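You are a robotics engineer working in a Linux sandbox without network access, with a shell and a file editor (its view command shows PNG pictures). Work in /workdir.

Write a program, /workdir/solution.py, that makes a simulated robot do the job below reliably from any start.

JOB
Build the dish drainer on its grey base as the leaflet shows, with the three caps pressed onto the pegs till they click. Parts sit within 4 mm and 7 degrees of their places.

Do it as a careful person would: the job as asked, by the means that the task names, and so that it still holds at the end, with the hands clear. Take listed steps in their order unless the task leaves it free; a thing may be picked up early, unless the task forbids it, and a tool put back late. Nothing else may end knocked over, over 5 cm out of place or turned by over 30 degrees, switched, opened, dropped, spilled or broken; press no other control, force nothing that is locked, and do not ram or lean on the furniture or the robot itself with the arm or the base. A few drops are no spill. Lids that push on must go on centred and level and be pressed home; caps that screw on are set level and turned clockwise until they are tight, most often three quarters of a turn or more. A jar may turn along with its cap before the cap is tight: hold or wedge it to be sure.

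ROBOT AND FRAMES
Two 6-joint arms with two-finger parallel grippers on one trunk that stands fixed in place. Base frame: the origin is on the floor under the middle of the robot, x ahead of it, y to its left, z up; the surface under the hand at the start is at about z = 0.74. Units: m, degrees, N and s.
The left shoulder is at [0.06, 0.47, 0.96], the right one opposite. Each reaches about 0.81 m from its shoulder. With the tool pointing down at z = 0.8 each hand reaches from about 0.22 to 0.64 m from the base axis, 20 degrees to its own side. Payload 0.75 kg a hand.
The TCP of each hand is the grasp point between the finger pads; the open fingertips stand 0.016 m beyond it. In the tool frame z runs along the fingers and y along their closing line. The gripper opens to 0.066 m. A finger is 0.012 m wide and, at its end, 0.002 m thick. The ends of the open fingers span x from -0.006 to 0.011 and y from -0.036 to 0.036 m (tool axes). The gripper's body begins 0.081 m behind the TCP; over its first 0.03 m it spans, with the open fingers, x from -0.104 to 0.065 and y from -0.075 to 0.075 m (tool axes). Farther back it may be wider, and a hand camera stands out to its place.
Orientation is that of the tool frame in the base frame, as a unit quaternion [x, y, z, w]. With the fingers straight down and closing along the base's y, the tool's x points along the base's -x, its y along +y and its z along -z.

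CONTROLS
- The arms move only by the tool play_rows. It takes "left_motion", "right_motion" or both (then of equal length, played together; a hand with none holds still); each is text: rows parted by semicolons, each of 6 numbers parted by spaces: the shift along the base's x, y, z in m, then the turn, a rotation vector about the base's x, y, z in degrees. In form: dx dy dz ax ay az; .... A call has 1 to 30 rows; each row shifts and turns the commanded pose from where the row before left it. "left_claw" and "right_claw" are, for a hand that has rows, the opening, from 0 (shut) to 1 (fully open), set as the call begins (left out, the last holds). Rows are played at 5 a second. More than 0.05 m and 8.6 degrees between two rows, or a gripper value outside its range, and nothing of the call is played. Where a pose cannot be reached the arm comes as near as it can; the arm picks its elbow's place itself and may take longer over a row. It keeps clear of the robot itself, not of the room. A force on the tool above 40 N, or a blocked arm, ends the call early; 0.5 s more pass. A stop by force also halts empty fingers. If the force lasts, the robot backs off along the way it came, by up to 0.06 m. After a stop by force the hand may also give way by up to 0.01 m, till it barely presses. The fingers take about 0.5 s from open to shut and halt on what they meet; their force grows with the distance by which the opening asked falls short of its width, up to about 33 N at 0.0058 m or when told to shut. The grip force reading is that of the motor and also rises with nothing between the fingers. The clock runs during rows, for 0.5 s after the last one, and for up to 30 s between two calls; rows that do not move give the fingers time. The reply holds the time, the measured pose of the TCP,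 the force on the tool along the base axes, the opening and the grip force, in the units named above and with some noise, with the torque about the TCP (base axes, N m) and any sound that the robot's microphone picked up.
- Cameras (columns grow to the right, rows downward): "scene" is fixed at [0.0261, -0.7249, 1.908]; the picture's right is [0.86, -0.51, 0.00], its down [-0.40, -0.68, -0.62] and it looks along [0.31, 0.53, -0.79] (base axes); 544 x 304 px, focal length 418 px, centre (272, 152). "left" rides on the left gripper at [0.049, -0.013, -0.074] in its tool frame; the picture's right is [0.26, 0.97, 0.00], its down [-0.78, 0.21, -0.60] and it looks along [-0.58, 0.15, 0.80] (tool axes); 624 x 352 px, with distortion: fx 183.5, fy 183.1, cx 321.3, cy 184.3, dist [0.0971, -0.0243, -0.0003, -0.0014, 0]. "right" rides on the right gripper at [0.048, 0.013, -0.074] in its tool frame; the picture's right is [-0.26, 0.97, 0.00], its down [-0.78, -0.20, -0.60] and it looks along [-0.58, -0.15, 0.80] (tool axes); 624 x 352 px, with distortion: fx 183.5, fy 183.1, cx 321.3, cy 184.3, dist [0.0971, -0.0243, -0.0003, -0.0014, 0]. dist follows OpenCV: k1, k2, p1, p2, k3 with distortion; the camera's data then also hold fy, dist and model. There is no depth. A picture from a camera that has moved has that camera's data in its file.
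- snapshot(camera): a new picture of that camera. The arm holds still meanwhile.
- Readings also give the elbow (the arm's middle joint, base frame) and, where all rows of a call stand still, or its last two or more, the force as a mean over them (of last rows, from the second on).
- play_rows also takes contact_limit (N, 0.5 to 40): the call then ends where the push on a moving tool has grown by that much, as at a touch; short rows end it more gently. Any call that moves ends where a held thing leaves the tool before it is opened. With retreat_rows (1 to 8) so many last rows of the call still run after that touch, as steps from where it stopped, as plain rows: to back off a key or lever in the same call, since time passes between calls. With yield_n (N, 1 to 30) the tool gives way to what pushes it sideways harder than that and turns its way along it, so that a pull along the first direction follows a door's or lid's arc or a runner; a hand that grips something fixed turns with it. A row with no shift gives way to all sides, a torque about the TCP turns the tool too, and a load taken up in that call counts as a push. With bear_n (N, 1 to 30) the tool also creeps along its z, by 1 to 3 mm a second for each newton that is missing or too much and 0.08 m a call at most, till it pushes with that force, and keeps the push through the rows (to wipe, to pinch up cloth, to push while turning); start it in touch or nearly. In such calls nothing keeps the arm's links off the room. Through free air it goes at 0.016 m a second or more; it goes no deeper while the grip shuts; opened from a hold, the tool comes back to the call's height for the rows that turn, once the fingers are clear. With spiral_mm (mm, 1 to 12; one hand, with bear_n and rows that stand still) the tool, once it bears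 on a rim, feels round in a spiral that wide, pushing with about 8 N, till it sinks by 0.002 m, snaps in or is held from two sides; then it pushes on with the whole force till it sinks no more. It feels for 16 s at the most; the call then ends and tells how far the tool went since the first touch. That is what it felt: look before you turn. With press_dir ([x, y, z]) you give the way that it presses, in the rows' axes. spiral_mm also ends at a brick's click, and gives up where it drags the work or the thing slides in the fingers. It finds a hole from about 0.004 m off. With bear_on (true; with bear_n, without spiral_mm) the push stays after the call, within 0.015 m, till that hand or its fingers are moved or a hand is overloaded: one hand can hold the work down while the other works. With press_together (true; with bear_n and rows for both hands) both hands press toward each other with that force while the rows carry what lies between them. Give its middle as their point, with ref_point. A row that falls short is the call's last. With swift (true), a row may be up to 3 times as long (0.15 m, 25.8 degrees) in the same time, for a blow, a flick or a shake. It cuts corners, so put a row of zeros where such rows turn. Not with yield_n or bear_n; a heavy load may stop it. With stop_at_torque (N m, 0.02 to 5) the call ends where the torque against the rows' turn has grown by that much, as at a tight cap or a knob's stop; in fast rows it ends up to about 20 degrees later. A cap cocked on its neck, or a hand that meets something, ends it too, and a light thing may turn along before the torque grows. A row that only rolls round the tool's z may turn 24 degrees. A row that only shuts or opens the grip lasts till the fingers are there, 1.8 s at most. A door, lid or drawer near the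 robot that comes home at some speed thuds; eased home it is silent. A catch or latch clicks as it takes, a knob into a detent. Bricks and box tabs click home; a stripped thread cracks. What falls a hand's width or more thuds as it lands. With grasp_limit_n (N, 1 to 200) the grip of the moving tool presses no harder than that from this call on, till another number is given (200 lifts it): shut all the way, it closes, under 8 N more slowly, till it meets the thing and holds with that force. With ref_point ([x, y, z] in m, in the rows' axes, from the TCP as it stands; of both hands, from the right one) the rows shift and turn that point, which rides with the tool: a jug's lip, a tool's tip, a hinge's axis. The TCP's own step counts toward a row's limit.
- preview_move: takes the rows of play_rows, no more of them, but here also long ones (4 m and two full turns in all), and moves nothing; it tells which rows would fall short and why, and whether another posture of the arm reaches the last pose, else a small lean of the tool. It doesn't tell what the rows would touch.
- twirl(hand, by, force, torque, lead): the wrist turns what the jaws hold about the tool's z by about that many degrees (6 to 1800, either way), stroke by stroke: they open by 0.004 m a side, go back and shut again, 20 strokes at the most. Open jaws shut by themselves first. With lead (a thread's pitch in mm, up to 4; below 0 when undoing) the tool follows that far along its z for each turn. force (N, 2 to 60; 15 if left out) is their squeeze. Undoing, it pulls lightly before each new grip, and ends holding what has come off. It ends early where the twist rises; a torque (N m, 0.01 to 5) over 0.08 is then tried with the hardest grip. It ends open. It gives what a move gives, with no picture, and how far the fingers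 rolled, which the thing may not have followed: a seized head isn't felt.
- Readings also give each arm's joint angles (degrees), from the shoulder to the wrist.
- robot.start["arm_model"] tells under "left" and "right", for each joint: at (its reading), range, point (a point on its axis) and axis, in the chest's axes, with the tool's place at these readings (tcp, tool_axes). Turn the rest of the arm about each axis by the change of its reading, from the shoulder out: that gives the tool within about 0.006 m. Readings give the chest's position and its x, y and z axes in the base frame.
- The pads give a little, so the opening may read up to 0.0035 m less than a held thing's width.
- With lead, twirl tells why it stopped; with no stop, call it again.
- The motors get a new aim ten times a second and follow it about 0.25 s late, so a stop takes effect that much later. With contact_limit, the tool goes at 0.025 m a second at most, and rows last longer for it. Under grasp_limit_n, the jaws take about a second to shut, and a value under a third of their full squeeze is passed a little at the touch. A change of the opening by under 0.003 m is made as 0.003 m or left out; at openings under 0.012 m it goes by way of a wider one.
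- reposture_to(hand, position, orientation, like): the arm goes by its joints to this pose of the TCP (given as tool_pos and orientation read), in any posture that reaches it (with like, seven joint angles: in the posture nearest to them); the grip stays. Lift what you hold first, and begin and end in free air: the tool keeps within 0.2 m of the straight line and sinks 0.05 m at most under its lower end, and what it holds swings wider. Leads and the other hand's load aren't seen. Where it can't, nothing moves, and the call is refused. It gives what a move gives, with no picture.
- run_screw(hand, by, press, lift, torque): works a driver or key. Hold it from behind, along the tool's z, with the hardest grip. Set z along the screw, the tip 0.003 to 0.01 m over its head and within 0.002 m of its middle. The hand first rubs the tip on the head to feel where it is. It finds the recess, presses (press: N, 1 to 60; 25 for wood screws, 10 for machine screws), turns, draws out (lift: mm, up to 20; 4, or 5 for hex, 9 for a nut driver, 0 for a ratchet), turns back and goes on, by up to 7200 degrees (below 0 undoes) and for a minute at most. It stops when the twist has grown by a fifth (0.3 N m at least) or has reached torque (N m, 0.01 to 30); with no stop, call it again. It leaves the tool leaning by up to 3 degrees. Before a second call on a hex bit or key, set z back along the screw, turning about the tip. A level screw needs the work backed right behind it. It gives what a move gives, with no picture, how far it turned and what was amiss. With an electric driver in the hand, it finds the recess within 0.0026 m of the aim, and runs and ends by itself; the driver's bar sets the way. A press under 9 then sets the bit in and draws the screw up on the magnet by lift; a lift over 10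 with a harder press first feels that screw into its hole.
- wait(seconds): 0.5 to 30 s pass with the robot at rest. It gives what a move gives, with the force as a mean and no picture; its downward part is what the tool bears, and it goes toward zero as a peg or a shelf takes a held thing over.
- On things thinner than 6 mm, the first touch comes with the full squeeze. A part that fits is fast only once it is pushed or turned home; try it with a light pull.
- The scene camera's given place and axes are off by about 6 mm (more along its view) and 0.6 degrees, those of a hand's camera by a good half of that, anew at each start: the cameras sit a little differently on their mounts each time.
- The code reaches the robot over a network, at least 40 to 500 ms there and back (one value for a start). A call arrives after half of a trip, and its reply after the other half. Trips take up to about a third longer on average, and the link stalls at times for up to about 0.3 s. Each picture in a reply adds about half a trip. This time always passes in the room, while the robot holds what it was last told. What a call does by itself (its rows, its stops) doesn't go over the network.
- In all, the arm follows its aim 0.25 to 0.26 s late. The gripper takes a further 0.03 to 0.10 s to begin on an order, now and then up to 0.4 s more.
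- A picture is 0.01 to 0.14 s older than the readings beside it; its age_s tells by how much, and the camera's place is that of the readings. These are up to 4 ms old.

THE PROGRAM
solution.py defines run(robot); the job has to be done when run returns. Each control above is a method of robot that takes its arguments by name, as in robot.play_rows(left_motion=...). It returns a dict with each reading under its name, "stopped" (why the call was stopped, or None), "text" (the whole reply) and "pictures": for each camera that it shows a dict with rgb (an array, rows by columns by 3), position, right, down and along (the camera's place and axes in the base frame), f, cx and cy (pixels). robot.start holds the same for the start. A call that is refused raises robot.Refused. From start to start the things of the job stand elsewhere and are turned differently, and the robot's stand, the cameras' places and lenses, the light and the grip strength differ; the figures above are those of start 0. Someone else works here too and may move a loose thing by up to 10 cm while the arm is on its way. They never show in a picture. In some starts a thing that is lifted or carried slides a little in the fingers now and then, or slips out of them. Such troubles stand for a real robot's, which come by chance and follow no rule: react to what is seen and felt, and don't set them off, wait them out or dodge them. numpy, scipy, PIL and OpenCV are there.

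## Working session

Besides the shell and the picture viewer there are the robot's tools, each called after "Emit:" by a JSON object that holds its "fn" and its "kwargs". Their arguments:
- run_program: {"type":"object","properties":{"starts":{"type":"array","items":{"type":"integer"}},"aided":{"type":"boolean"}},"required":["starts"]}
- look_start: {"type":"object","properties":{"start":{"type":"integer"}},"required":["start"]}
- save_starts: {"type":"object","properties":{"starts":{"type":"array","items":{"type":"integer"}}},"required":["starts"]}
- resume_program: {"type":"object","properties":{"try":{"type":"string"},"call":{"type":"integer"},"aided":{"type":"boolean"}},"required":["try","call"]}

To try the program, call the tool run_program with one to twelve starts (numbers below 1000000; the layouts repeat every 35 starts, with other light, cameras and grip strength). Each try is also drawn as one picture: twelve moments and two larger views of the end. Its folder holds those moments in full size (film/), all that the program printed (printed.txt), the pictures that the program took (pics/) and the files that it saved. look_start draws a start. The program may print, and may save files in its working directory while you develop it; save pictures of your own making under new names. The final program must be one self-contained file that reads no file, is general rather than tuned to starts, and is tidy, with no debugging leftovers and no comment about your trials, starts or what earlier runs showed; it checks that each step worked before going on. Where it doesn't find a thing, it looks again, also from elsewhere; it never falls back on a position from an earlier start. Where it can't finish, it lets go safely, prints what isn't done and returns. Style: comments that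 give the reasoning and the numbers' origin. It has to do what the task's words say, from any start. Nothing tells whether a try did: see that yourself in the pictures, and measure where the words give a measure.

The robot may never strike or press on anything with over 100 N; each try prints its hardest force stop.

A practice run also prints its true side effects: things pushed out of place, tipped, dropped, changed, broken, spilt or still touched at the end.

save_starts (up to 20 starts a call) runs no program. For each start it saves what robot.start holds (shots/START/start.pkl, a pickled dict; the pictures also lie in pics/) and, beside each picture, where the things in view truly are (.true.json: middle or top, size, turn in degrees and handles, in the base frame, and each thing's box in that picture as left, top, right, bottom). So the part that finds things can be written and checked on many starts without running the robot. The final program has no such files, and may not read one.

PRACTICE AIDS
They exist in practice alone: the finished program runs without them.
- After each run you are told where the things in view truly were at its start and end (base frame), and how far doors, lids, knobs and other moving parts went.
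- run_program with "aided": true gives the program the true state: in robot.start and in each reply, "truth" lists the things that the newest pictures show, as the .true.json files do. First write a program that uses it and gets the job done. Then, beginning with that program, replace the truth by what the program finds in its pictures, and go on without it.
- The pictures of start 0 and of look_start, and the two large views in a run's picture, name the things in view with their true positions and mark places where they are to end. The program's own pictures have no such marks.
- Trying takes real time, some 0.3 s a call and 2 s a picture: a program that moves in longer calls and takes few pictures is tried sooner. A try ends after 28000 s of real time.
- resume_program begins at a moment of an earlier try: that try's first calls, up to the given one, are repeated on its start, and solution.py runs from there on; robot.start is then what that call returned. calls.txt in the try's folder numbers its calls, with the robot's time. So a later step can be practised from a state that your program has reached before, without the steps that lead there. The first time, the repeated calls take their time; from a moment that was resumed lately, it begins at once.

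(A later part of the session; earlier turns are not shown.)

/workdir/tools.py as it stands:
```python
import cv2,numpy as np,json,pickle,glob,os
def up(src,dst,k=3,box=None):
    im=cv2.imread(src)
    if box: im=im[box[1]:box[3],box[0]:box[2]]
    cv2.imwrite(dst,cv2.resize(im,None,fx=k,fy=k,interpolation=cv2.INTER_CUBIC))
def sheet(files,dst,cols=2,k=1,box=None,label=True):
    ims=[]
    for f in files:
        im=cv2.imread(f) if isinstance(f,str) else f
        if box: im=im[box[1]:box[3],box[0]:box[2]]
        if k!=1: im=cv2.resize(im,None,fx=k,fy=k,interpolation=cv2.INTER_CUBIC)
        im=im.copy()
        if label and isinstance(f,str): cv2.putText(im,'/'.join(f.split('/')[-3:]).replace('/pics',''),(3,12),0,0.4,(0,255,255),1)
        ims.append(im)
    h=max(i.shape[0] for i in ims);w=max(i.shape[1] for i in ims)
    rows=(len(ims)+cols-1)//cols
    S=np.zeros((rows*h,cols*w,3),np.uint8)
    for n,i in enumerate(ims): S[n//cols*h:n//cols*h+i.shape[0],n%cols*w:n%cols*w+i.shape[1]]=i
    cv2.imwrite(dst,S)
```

View /workdir/tmp/a.png

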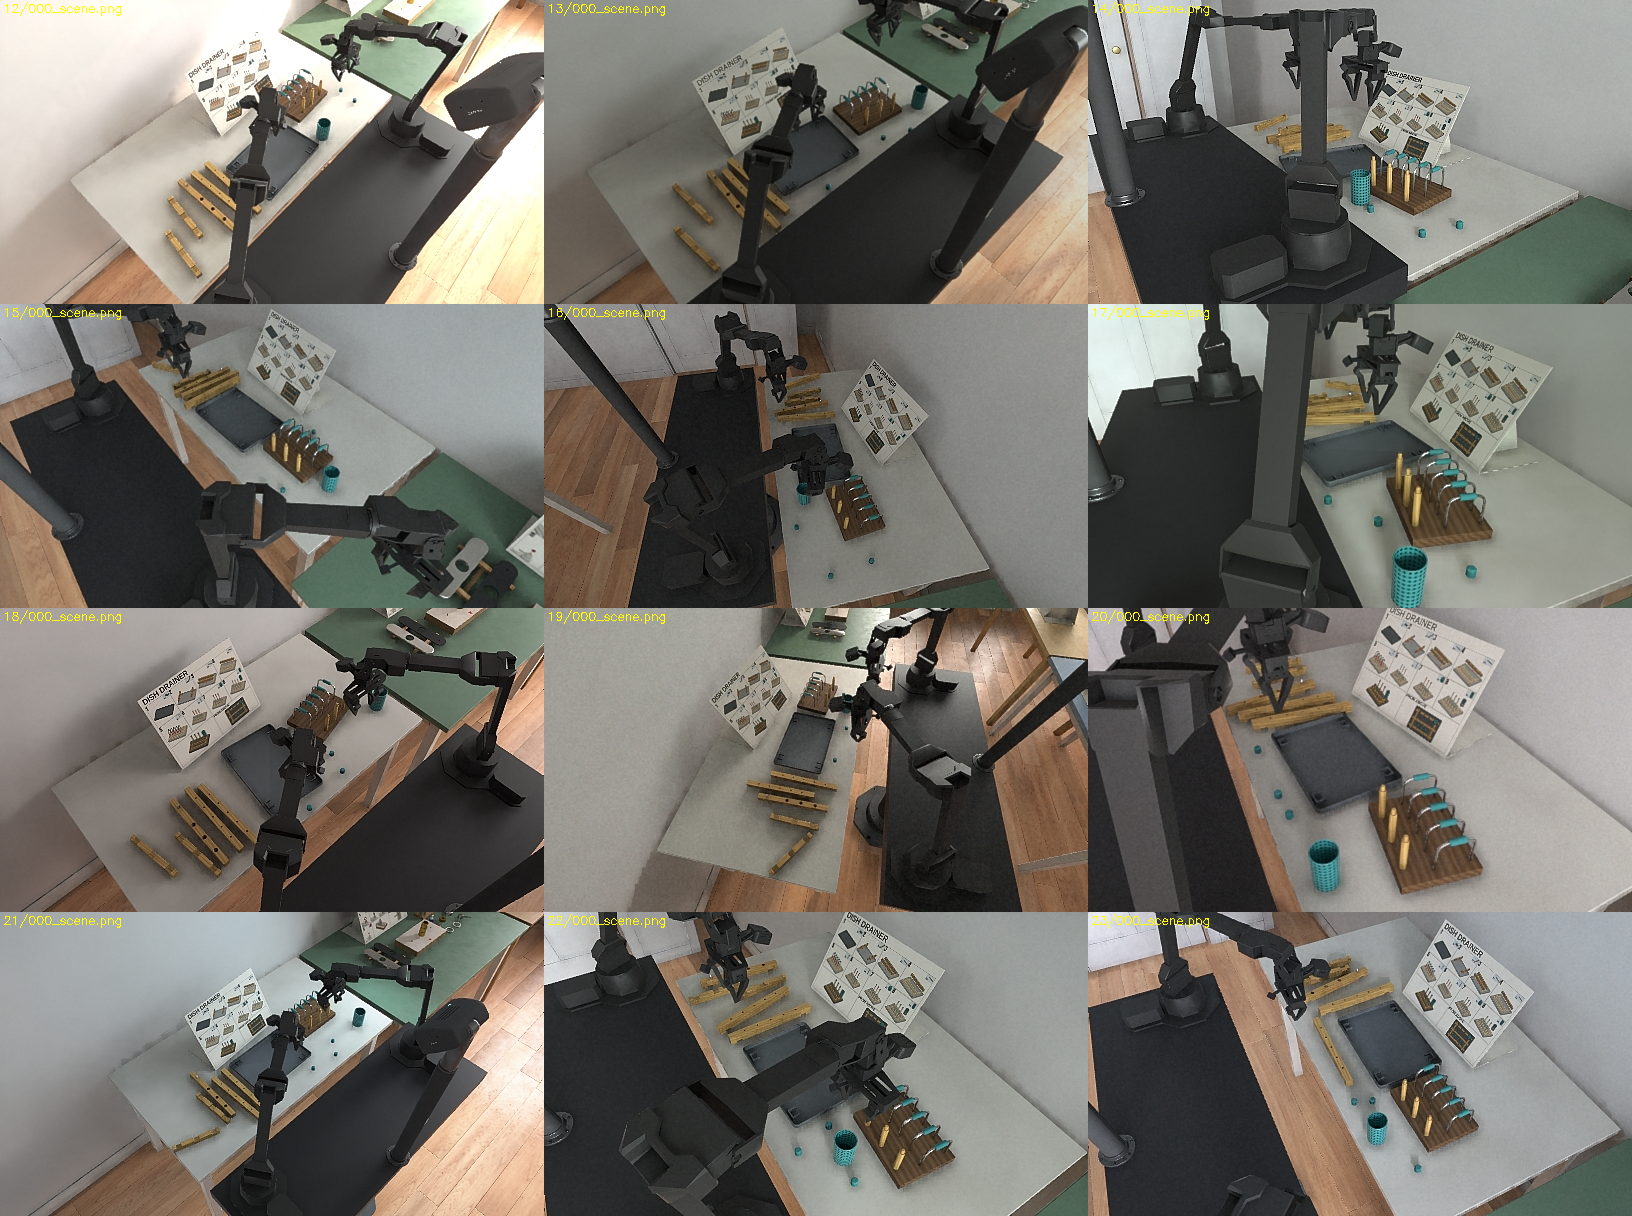

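View /workdir/tmp/b.png

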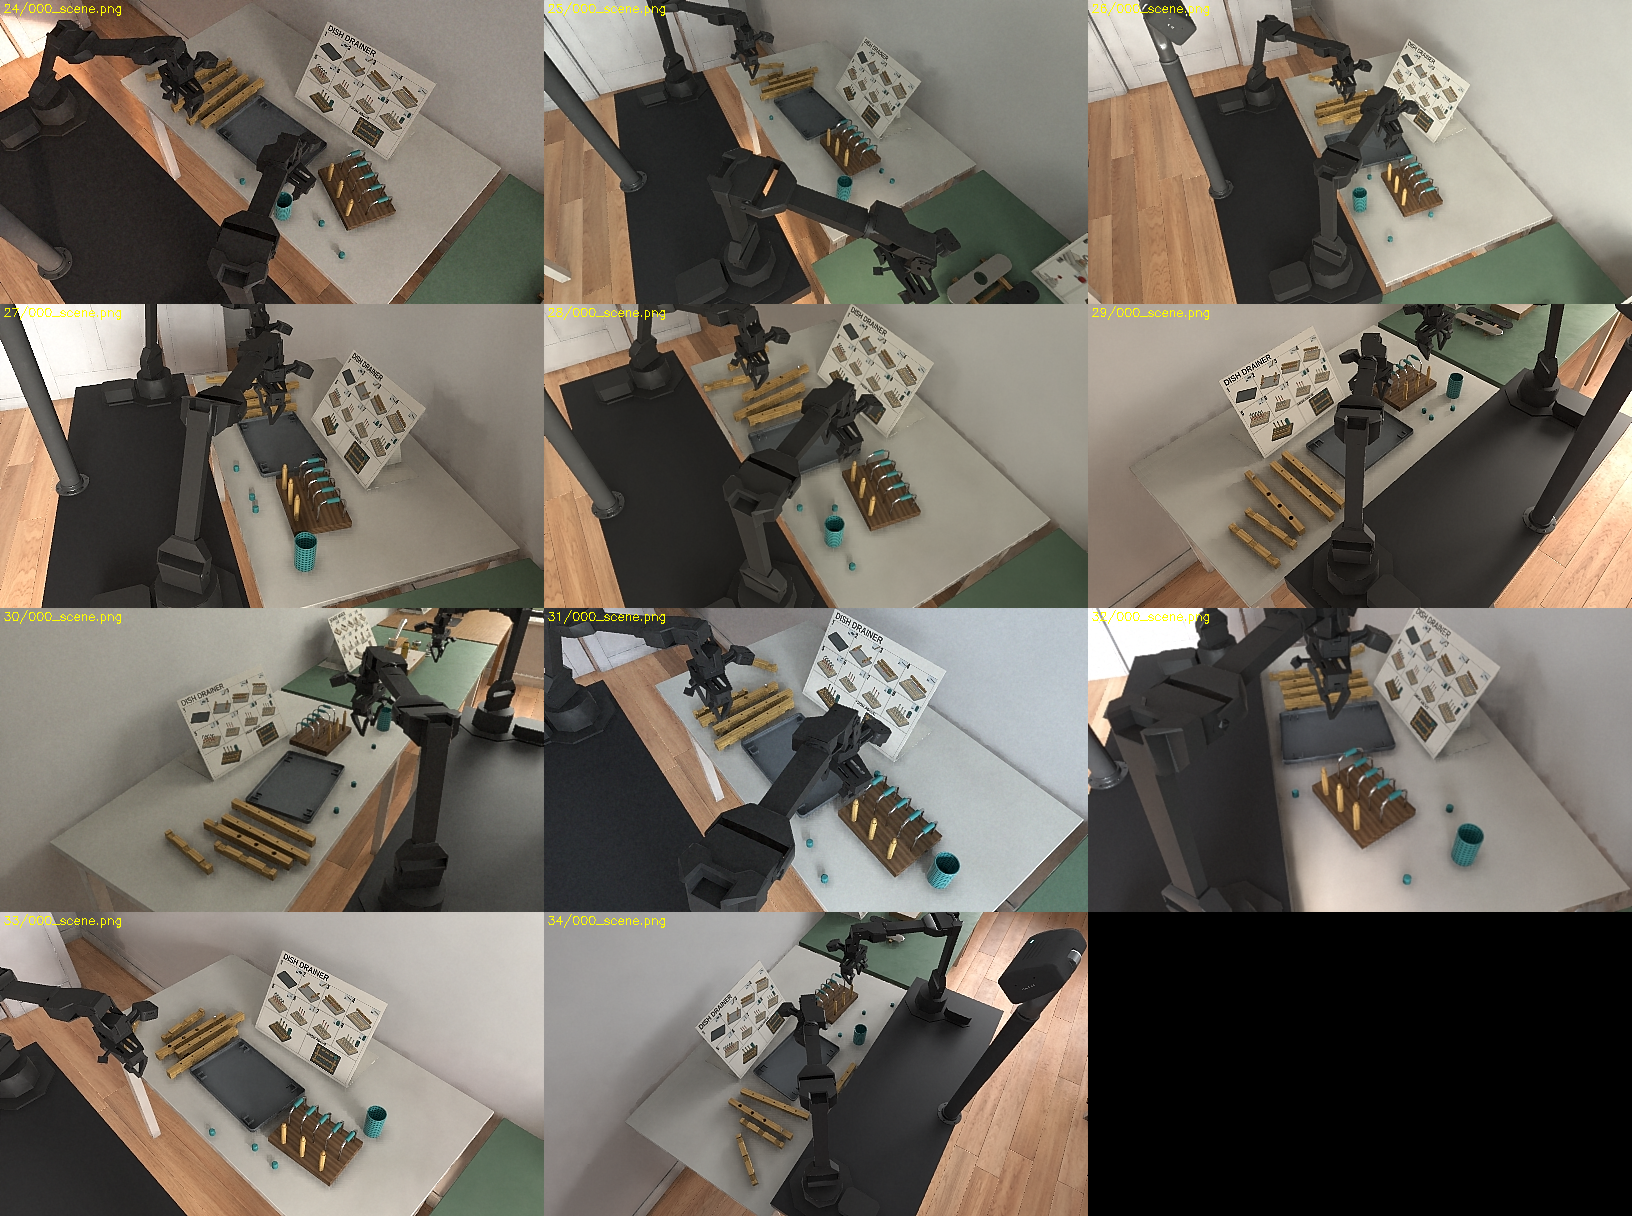

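```bash
cd /workdir; cat > explib.py <<'E'
import numpy as np, pickle, time
from scipy.spatial.transform import Rotation as Rot
DOWN=np.array([[-1.,0,0],[0,1,0],[0,0,-1]])
def Rz(d): return Rot.from_euler('z',d,degrees=True).as_matrix()
def Ry(d): return Rot.from_euler('y',d,degrees=True).as_matrix()
def Rx(d): return Rot.from_euler('x',d,degrees=True).as_matrix()
class X:
    def __init__(s,robot):
        s.r=robot; s.last=robot.start; s.log=[]
        s.cmd={h:s.pose(h) for h in('left','right')}
    def pose(s,h):
        return np.array(s.last[h+'_tool_pos']),Rot.from_quat(s.last[h+'_orientation']).as_matrix()
    def rec(s,tag,r):
        s.log.append((tag,{k:v for k,v in r.items()},{h:(s.cmd[h][0].copy(),s.cmd[h][1].copy()) for h in s.cmd}))
    def go(s,h,p,R=None,step=0.04,still=1,claw=None,quiet=False,**kw):
        p0,R0=s.cmd[h]; p=np.array(p,float); R=R0 if R is None else R
        rv=Rot.from_matrix(R@R0.T).as_rotvec(degrees=True)
        n=int(max(1,np.ceil(np.linalg.norm(p-p0)/step),np.ceil(np.linalg.norm(rv)/8)))
        rows=[np.r_[(p-p0)/n,rv/n]]*n+[np.zeros(6)]*still
        if claw is not None: kw[h+'_claw']=claw
        for i in range(0,len(rows),30):
            r=s.r.play_rows(**{h+'_motion':';'.join(' '.join('%.6f'%v for v in x) for x in rows[i:i+30])},**kw)
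            s.last=r
        s.cmd[h]=(p,R); s.rec('go',r)
        q,Q=s.pose(h)
        if not quiet: print('go',h,p.round(4),'err mm',((q-p)*1000).round(1),'deg',Rot.from_matrix(Q@R.T).as_rotvec(degrees=True).round(1),'F',r[h+'_contact_force'],'gap',r[h+'_finger_gap'],'stop',r['stopped'],'pics',list(r.get('pictures',{})),'t',r['t'])
        return r
    def snap(s,c):
        r=s.r.snapshot(camera=c); s.rec('snap',r); return r
    def save(s):
        pickle.dump(s.log,open('log.pkl','wb'))
E
cat explib.py > solution.py; cat >> solution.py <<'E'
def run(robot):
    x=X(robot)
    t=time.time()
    r=x.go('right',[0.3,-0.45,1.0],DOWN); print(r['text']); print(time.time()-t)
    r=x.snap('right'); print(r['text']); print(r.keys(), time.time()-t)
    # leaflet
    for p,R in (([0.58,0.12,0.98],Ry(-10)@DOWN),([0.62,0.18,0.95],Ry(-15)@DOWN),([0.62,0.05,0.95],Ry(-15)@DOWN),([0.62,0.02,0.88],Ry(-5)@DOWN),([0.62,0.15,0.88],Ry(-5)@DOWN)):
        x.go('left',p,R); x.snap('left')
    # tray
    for p,R in (([0.48,0.1,0.90],Ry(30)@DOWN),([0.44,0.22,0.80],Ry(20)@DOWN),([0.56,0.22,0.80],Ry(20)@DOWN),([0.44,0.0,0.80],Ry(20)@DOWN),([0.56,0.0,0.80],Ry(20)@DOWN),([0.48,0.1,0.90],Ry(30)@DOWN),
                ([0.44,0.38,0.88],Ry(30)@DOWN),([0.36,0.36,0.83],Ry(20)@DOWN),([0.52,0.36,0.83],Ry(20)@DOWN),([0.42,0.50,0.83],Ry(20)@DOWN),([0.42,0.50,0.83],Rz(-70)@DOWN),([0.45,0.28,0.81],Rz(80)@DOWN)):
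        x.go('left',p,R); x.snap('left')
    x.go('left',[0.3,0.4,1.0],DOWN)
    for p,R in (([0.45,-0.23,0.95],Ry(30)@DOWN),([0.38,-0.23,0.89],DOWN),([0.52,-0.31,0.88],Rz(90)@DOWN),([0.34,-0.33,0.87],Ry(25)@DOWN),([0.34,0.05,0.87],Ry(0)@DOWN),([0.333,0.034,0.78],Ry(0)@DOWN)):
        x.go('right',p,R); x.snap('right')
    print(time.time()-t)
    x.save()
E
```

```text
(no output)
```

Emit:
{"fn": "run_program", "kwargs": {"starts": [0], "aided": true}}

```text
start 0: the program ran to its end; ended at 55 s after 49 calls; force stops 0; side effects: none; picture: runs/004_start0/film.png
truly, at the start (base frame, m): drainer base middle [0.516, 0.093, 0.75], turned -89.0 degrees; notched bearer middle [0.489, 0.57, 0.753], turned -70.0 degrees; notched bearer middle [0.39, 0.482, 0.753], turned -82.0 degrees; hoop rail middle [0.45, 0.293, 0.754], turned -1.0 degrees; hoop rail middle [0.498, 0.336, 0.754], turned 0.0 degrees; peg rail middle [0.475, 0.4, 0.761], turned 0.0 degrees; plate hoop middle [0.523, -0.131, 0.794], turned -85.0 degrees; plate hoop middle [0.527, -0.175, 0.794], turned -85.0 degrees; plate hoop middle [0.532, -0.219, 0.794], turned -85.0 degrees; plate hoop middle [0.536, -0.262, 0.794], turned -85.0 degrees; plate hoop middle [0.54, -0.306, 0.794], turned -85.0 degrees; glass peg middle [0.433, -0.161, 0.8], turned -85.0 degrees; glass peg middle [0.439, -0.227, 0.8], turned -85.0 degrees; glass peg middle [0.445, -0.293, 0.8], turned -85.0 degrees; cutlery cup middle [0.356, -0.331, 0.785], turned -171.0 degrees; peg cap middle [0.333, 0.034, 0.749], turned -47.0 degrees
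truly, at the end (base frame, m): drainer base middle [0.516, 0.093, 0.75], turned -89.0 degrees; notched bearer middle [0.489, 0.57, 0.753], turned -70.0 degrees; notched bearer middle [0.39, 0.482, 0.753], turned -82.0 degrees; hoop rail middle [0.45, 0.293, 0.754], turned -1.0 degrees; hoop rail middle [0.498, 0.336, 0.754], turned 0.0 degrees; peg rail middle [0.475, 0.4, 0.761], turned 0.0 degrees; plate hoop middle [0.523, -0.131, 0.794], turned -85.0 degrees; plate hoop middle [0.527, -0.175, 0.794], turned -85.0 degrees; plate hoop middle [0.532, -0.219, 0.794], turned -85.0 degrees; plate hoop middle [0.536, -0.262, 0.794], turned -85.0 degrees; plate hoop middle [0.54, -0.306, 0.794], turned -85.0 degrees; glass peg middle [0.433, -0.161, 0.8], turned -85.0 degrees; glass peg middle [0.439, -0.227, 0.8], turned -85.0 degrees; glass peg middle [0.445, -0.293, 0.8], turned -85.0 degrees; cutlery cup middle [0.356, -0.331, 0.785], turned -171.0 degrees; peg cap middle [0.333, 0.034, 0.749], turned -47.0 degrees
2] F [12.7, -6.0, 0.7] gap 0.066 stop None pics [] t 9.9
go left [0.48 0.1  0.9 ] err mm [-40.  125.2  60.4] deg [ 0.  -6.9  0.1] F [10.5, -5.5, -0.2] gap 0.066 stop None pics [] t 11.8
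go left [0.44 0.22 0.8 ] err mm [-46.5 120.   64.3] deg [-0.3 -6.4  0.1] F [7.4, -3.6, -1.9] gap 0.066 stop None pics [] t 13.7
go left [0.56 0.22 0.8 ] err mm [-46.7 119.1  68.2] deg [-0.5 -6.9  0.2] F [-11.2, 2.1, 0.6] gap 0.066 stop None pics [] t 15.4
go left [0.44 0.   0.8 ] err mm [-47.4 122.2  66.8] deg [ 0.  -7.3 -0.5] F [-8.2, 7.1, 0.0] gap 0.066 stop None pics [] t 17.8
go left [0.56 0.   0.8 ] err mm [-59.6 120.1  65.6] deg [-0.3 -7.5 -0.2] F [-6.9, 5.0, 0.9] gap 0.066 stop None pics [] t 19.2
go left [0.48 0.1  0.9 ] err mm [-55.3 121.5  58.4] deg [ 0.6 -6.8  0.3] F [11.6, -6.8, -0.5] gap 0.066 stop None pics [] t 21.4
go left [0.44 0.38 0.88] err mm [-57.8 121.3  65.1] deg [-0.7 -6.8  0.4] F [7.7, 0.9, -0.4] gap 0.066 stop None pics [] t 23.9
go left [0.36 0.36 0.83] err mm [-58.7 121.8  69.2] deg [-1.  -7.1  0.2] F [6.4, 1.3, -1.3] gap 0.066 stop None pics [] t 25.4
go left [0.52 0.36 0.83] err mm [-61.6 123.   68.5] deg [-1.  -7.1  0.3] F [-7.7, -0.2, -0.7] gap 0.066 stop None pics [] t 27.3
go left [0.42 0.5  0.83] err mm [-57.3 118.1  64.2] deg [-1.6 -6.8  0.6] F [8.0, 3.2, -1.8] gap 0.066 stop None pics [] t 29.2
go left [0.42 0.5  0.83] err mm [-57.7 120.   67.1] deg [-8.4 -0.7  0.2] F [5.7, 3.7, -2.2] gap 0.066 stop None pics [] t 32.1
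go left [0.45 0.28 0.81] err mm [-61.7 122.8  67.5] deg [ 7.8 -1.3 -0.3] F [-6.0, 1.8, -0.2] gap 0.066 stop None pics [] t 36.9
go left [0.3 0.4 1. ] err mm [-59.  119.8  65.8] deg [-1.1 -6.5  0.1] F [1.3, -1.7, -3.0] gap 0.066 stop None pics [] t 40.0
go right [ 0.45 -0.23  0.95] err mm [-4.3 -2.2 -3.7] deg [ 0.3  0.5 -0.2] F [-12.5, -6.4, -2.1] gap 0.066 stop None pics [] t 42.2
go right [ 0.38 -0.23  0.89] err mm [-2.2 -2.  -1.6] deg [0.1 0.7 0.1] F [6.4, 4.5, -2.0] gap 0.066 stop None pics [] t 44.0
go right [ 0.52 -0.31  0.88] err mm [-6.2 -0.4  0.6] deg [-0.1  2.5 -0.2] F [-9.9, -2.6, -0.4] gap 0.066 stop None pics [] t 47.3
go right [ 0.34 -0.33  0.87] err mm [-2.7 -2.5  2.4] deg [0.6 0.7 0.1] F [7.6, 3.2, -1.4] gap 0.066 stop None pics [] t 50.6
go right [0.34 0.05 0.87] err mm [-3.8 -4.6 -1.3] deg [-0.1  0.3  0.5] F [-8.7, -17.0, -1.3] gap 0.066 stop None pics [] t 53.5
go right [0.333 0.034 0.78 ] err mm [-4.1 -3.  -7.8] deg [-0.2  0.3  0.3] F [4.4, 9.6, -1.4] gap 0.066 stop None pics [] t 55.0
70.42609524726868
```

```bash
cd /workdir; ls runs/004_start0 runs/004_start0/*/; head -70 runs/004_start0/printed.txt; head runs/004_start0/calls.txt
```

```text
runs/004_start0:
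calls.txt
film
film.png
log.pkl
pics
printed.txt
solution.py

runs/004_start0/film/:
00_0s.png
01_6s.png
02_12s.png
03_18s.png
04_24s.png
05_29s.png
06_29s.png
07_37s.png
08_42s.png
09_47s.png
10_54s.png
11_55s.png

runs/004_start0/pics/:
000_left.json
000_left.png
000_right.json
000_right.png
000_scene.json
000_scene.png
002_right.json
002_right.png
004_left.json
004_left.png
007_left.json
007_left.png
009_left.json
009_left.png
011_left.json
011_left.png
013_left.json
013_left.png
016_left.json
016_left.png
018_left.json
018_left.png
020_left.json
020_left.png
023_left.json
023_left.png
025_left.json
025_left.png
027_left.json
027_left.png
030_left.json
030_left.png
032_left.json
032_left.png
034_left.json
034_left.png
037_left.json
037_left.png
039_left.json
039_left.png
042_left.json
042_left.png
046_right.json
046_right.png
048_right.json
048_right.png
051_right.json
051_right.png
053_right.json
053_right.png
056_right.json
056_right.png
058_right.json
058_right.png
go right [ 0.3  -0.45  1.  ] err mm [-1.   0.6  4.2] deg [0.7 0.3 0. ] F [5.9, 1.5, 2.1] gap 0.066 stop None pics [] t 2.8
t: 2.8
left_tool_pos: [0.3791, 0.1735, 0.9866]
left_orientation: [0.002, 1.0, 0.004, -0.007]
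left_contact_force: [3.3, -2.6, 0.5]
left_torque: [0.09, 0.0, 0.08]
left_finger_gap: 0.066
left_grasp_force: 0.0
left_joint angles: [42.8, 16.5, 0.0, 82.0, 0.2, 82.4, 42.5]
left_elbow: [0.1639, 0.3729, 1.2312]
right_tool_pos: [0.299, -0.4494, 1.0042]
right_orientation: [0.0, 1.0, 0.006, -0.003]
right_contact_force: [5.9, 1.5, 2.1]
right_torque: [-0.06, 0.07, -0.11]
right_finger_gap: 0.066
right_grasp_force: 0.1
right_joint angles: [4.3, -21.3, 0.0, 122.3, 0.8, 79.3, 4.1]
right_elbow: [0.0061, -0.474, 1.2608]
right joints allow a turn about the tool's z of: [170.0, -170.0]
chest position: [0.0, 0.0, 0.9598]
chest axes: [[1.0, 0.0, 0.0], [0.0, 1.0, 0.0], [0.0, 0.0, 1.0]]
2.296312093734741
taken
dict_keys(['stopped', 'text', 'taken', 'truth', 'pictures']) 3.7481372356414795
go left [0.58 0.12 0.98] err mm [-42.4   9.6   0. ] deg [-0.3  2.3 -0.1] F [-6.6, 5.3, -0.7] gap 0.066 stop None pics [] t 4.5
go left [0.62 0.18 0.95] err mm [-39.8  12.7 -12.7] deg [0.4 3.3 0.3] F [16.6, -9.2, 1.0] gap 0.066 stop None pics [] t 5.9
go left [0.62 0.05 0.95] err mm [-44.   91.2  -3.3] deg [ 0.2  2.8 -0.7] F [-7.5, 5.8, -0.4] gap 0.066 stop None pics [] t 7.1
go left [0.62 0.02 0.88] err mm [-42.9 119.4  67.3] deg [-0.2 -7.4 -0.6] F [0.3, 0.3, 2.1] gap 0.066 stop None pics [] t 8.0
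go left [0.62 0.15 0.88] err mm [-42.5 123.8  55.1] deg [ 0.1 -5.9  0.2] F [12.7, -6.0, 0.7] gap 0.066 stop None pics [] t 9.9
go left [0.48 0.1  0.9 ] err mm [-40.  125.2  60.4] deg [ 0.  -6.9  0.1] F [10.5, -5.5, -0.2] gap 0.066 stop None pics [] t 11.8
go left [0.44 0.22 0.8 ] err mm [-46.5 120.   64.3] deg [-0.3 -6.4  0.1] F [7.4, -3.6, -1.9] gap 0.066 stop None pics [] t 13.7
go left [0.56 0.22 0.8 ] err mm [-46.7 119.1  68.2] deg [-0.5 -6.9  0.2] F [-11.2, 2.1, 0.6] gap 0.066 stop None pics [] t 15.4
go left [0.44 0.   0.8 ] err mm [-47.4 122.2  66.8] deg [ 0.  -7.3 -0.5] F [-8.2, 7.1, 0.0] gap 0.066 stop None pics [] t 17.8
go left [0.56 0.   0.8 ] err mm [-59.6 120.1  65.6] deg [-0.3 -7.5 -0.2] F [-6.9, 5.0, 0.9] gap 0.066 stop None pics [] t 19.2
go left [0.48 0.1  0.9 ] err mm [-55.3 121.5  58.4] deg [ 0.6 -6.8  0.3] F [11.6, -6.8, -0.5] gap 0.066 stop None pics [] t 21.4
go left [0.44 0.38 0.88] err mm [-57.8 121.3  65.1] deg [-0.7 -6.8  0.4] F [7.7, 0.9, -0.4] gap 0.066 stop None pics [] t 23.9
go left [0.36 0.36 0.83] err mm [-58.7 121.8  69.2] deg [-1.  -7.1  0.2] F [6.4, 1.3, -1.3] gap 0.066 stop None pics [] t 25.4
go left [0.52 0.36 0.83] err mm [-61.6 123.   68.5] deg [-1.  -7.1  0.3] F [-7.7, -0.2, -0.7] gap 0.066 stop None pics [] t 27.3
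go left [0.42 0.5  0.83] err mm [-57.3 118.1  64.2] deg [-1.6 -6.8  0.6] F [8.0, 3.2, -1.8] gap 0.066 stop None pics [] t 29.2
go left [0.42 0.5  0.83] err mm [-57.7 120.   67.1] deg [-8.4 -0.7  0.2] F [5.7, 3.7, -2.2] gap 0.066 stop None pics [] t 32.1
go left [0.45 0.28 0.81] err mm [-61.7 122.8  67.5] deg [ 7.8 -1.3 -0.3] F [-6.0, 1.8, -0.2] gap 0.066 stop None pics [] t 36.9
go left [0.3 0.4 1. ] err mm [-59.  119.8  65.8] deg [-1.1 -6.5  0.1] F [1.3, -1.7, -3.0] gap 0.066 stop None pics [] t 40.0
go right [ 0.45 -0.23  0.95] err mm [-4.3 -2.2 -3.7] deg [ 0.3  0.5 -0.2] F [-12.5, -6.4, -2.1] gap 0.066 stop None pics [] t 42.2
go right [ 0.38 -0.23  0.89] err mm [-2.2 -2.  -1.6] deg [0.1 0.7 0.1] F [6.4, 4.5, -2.0] gap 0.066 stop None pics [] t 44.0
go right [ 0.52 -0.31  0.88] err mm [-6.2 -0.4  0.6] deg [-0.1  2.5 -0.2] F [-9.9, -2.6, -0.4] gap 0.066 stop None pics [] t 47.3
go right [ 0.34 -0.33  0.87] err mm [-2.7 -2.5  2.4] deg [0.6 0.7 0.1] F [7.6, 3.2, -1.4] gap 0.066 stop None pics [] t 50.6
go right [0.34 0.05 0.87] err mm [-3.8 -4.6 -1.3] deg [-0.1  0.3  0.5] F [-8.7, -17.0, -1.3] gap 0.066 stop None pics [] t 53.5
go right [0.333 0.034 0.78 ] err mm [-4.1 -3.  -7.8] deg [-0.2  0.3  0.3] F [4.4, 9.6, -1.4] gap 0.066 stop None pics [] t 55.0
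70.42609524726868
1 2.8 s play_rows
2 2.9 s snapshot
3 4.5 s play_rows
4 4.6 s snapshot
5 5.9 s play_rows
6 6.0 s snapshot
7 7.1 s play_rows
8 7.2 s snapshot
9 8.0 s play_rows
10 8.1 s snapshot
```

```bash
cd /workdir; python3 -c "
from tools import *
P='runs/004_start0/pics/'
sheet([P+'%03d_left.png'%i for i in (4,7,9,11,13,16,18,20,23)],'tmp/a.png',3)
sheet([P+'%03d_left.png'%i for i in (25,27,30,32,34,37,39,42)],'tmp/b.png',3)
sheet([P+'%03d_right.png'%i for i in (46,48,51,53,56,58)],'tmp/c.png',2,1.5)
"
```

```text
(no output)
```

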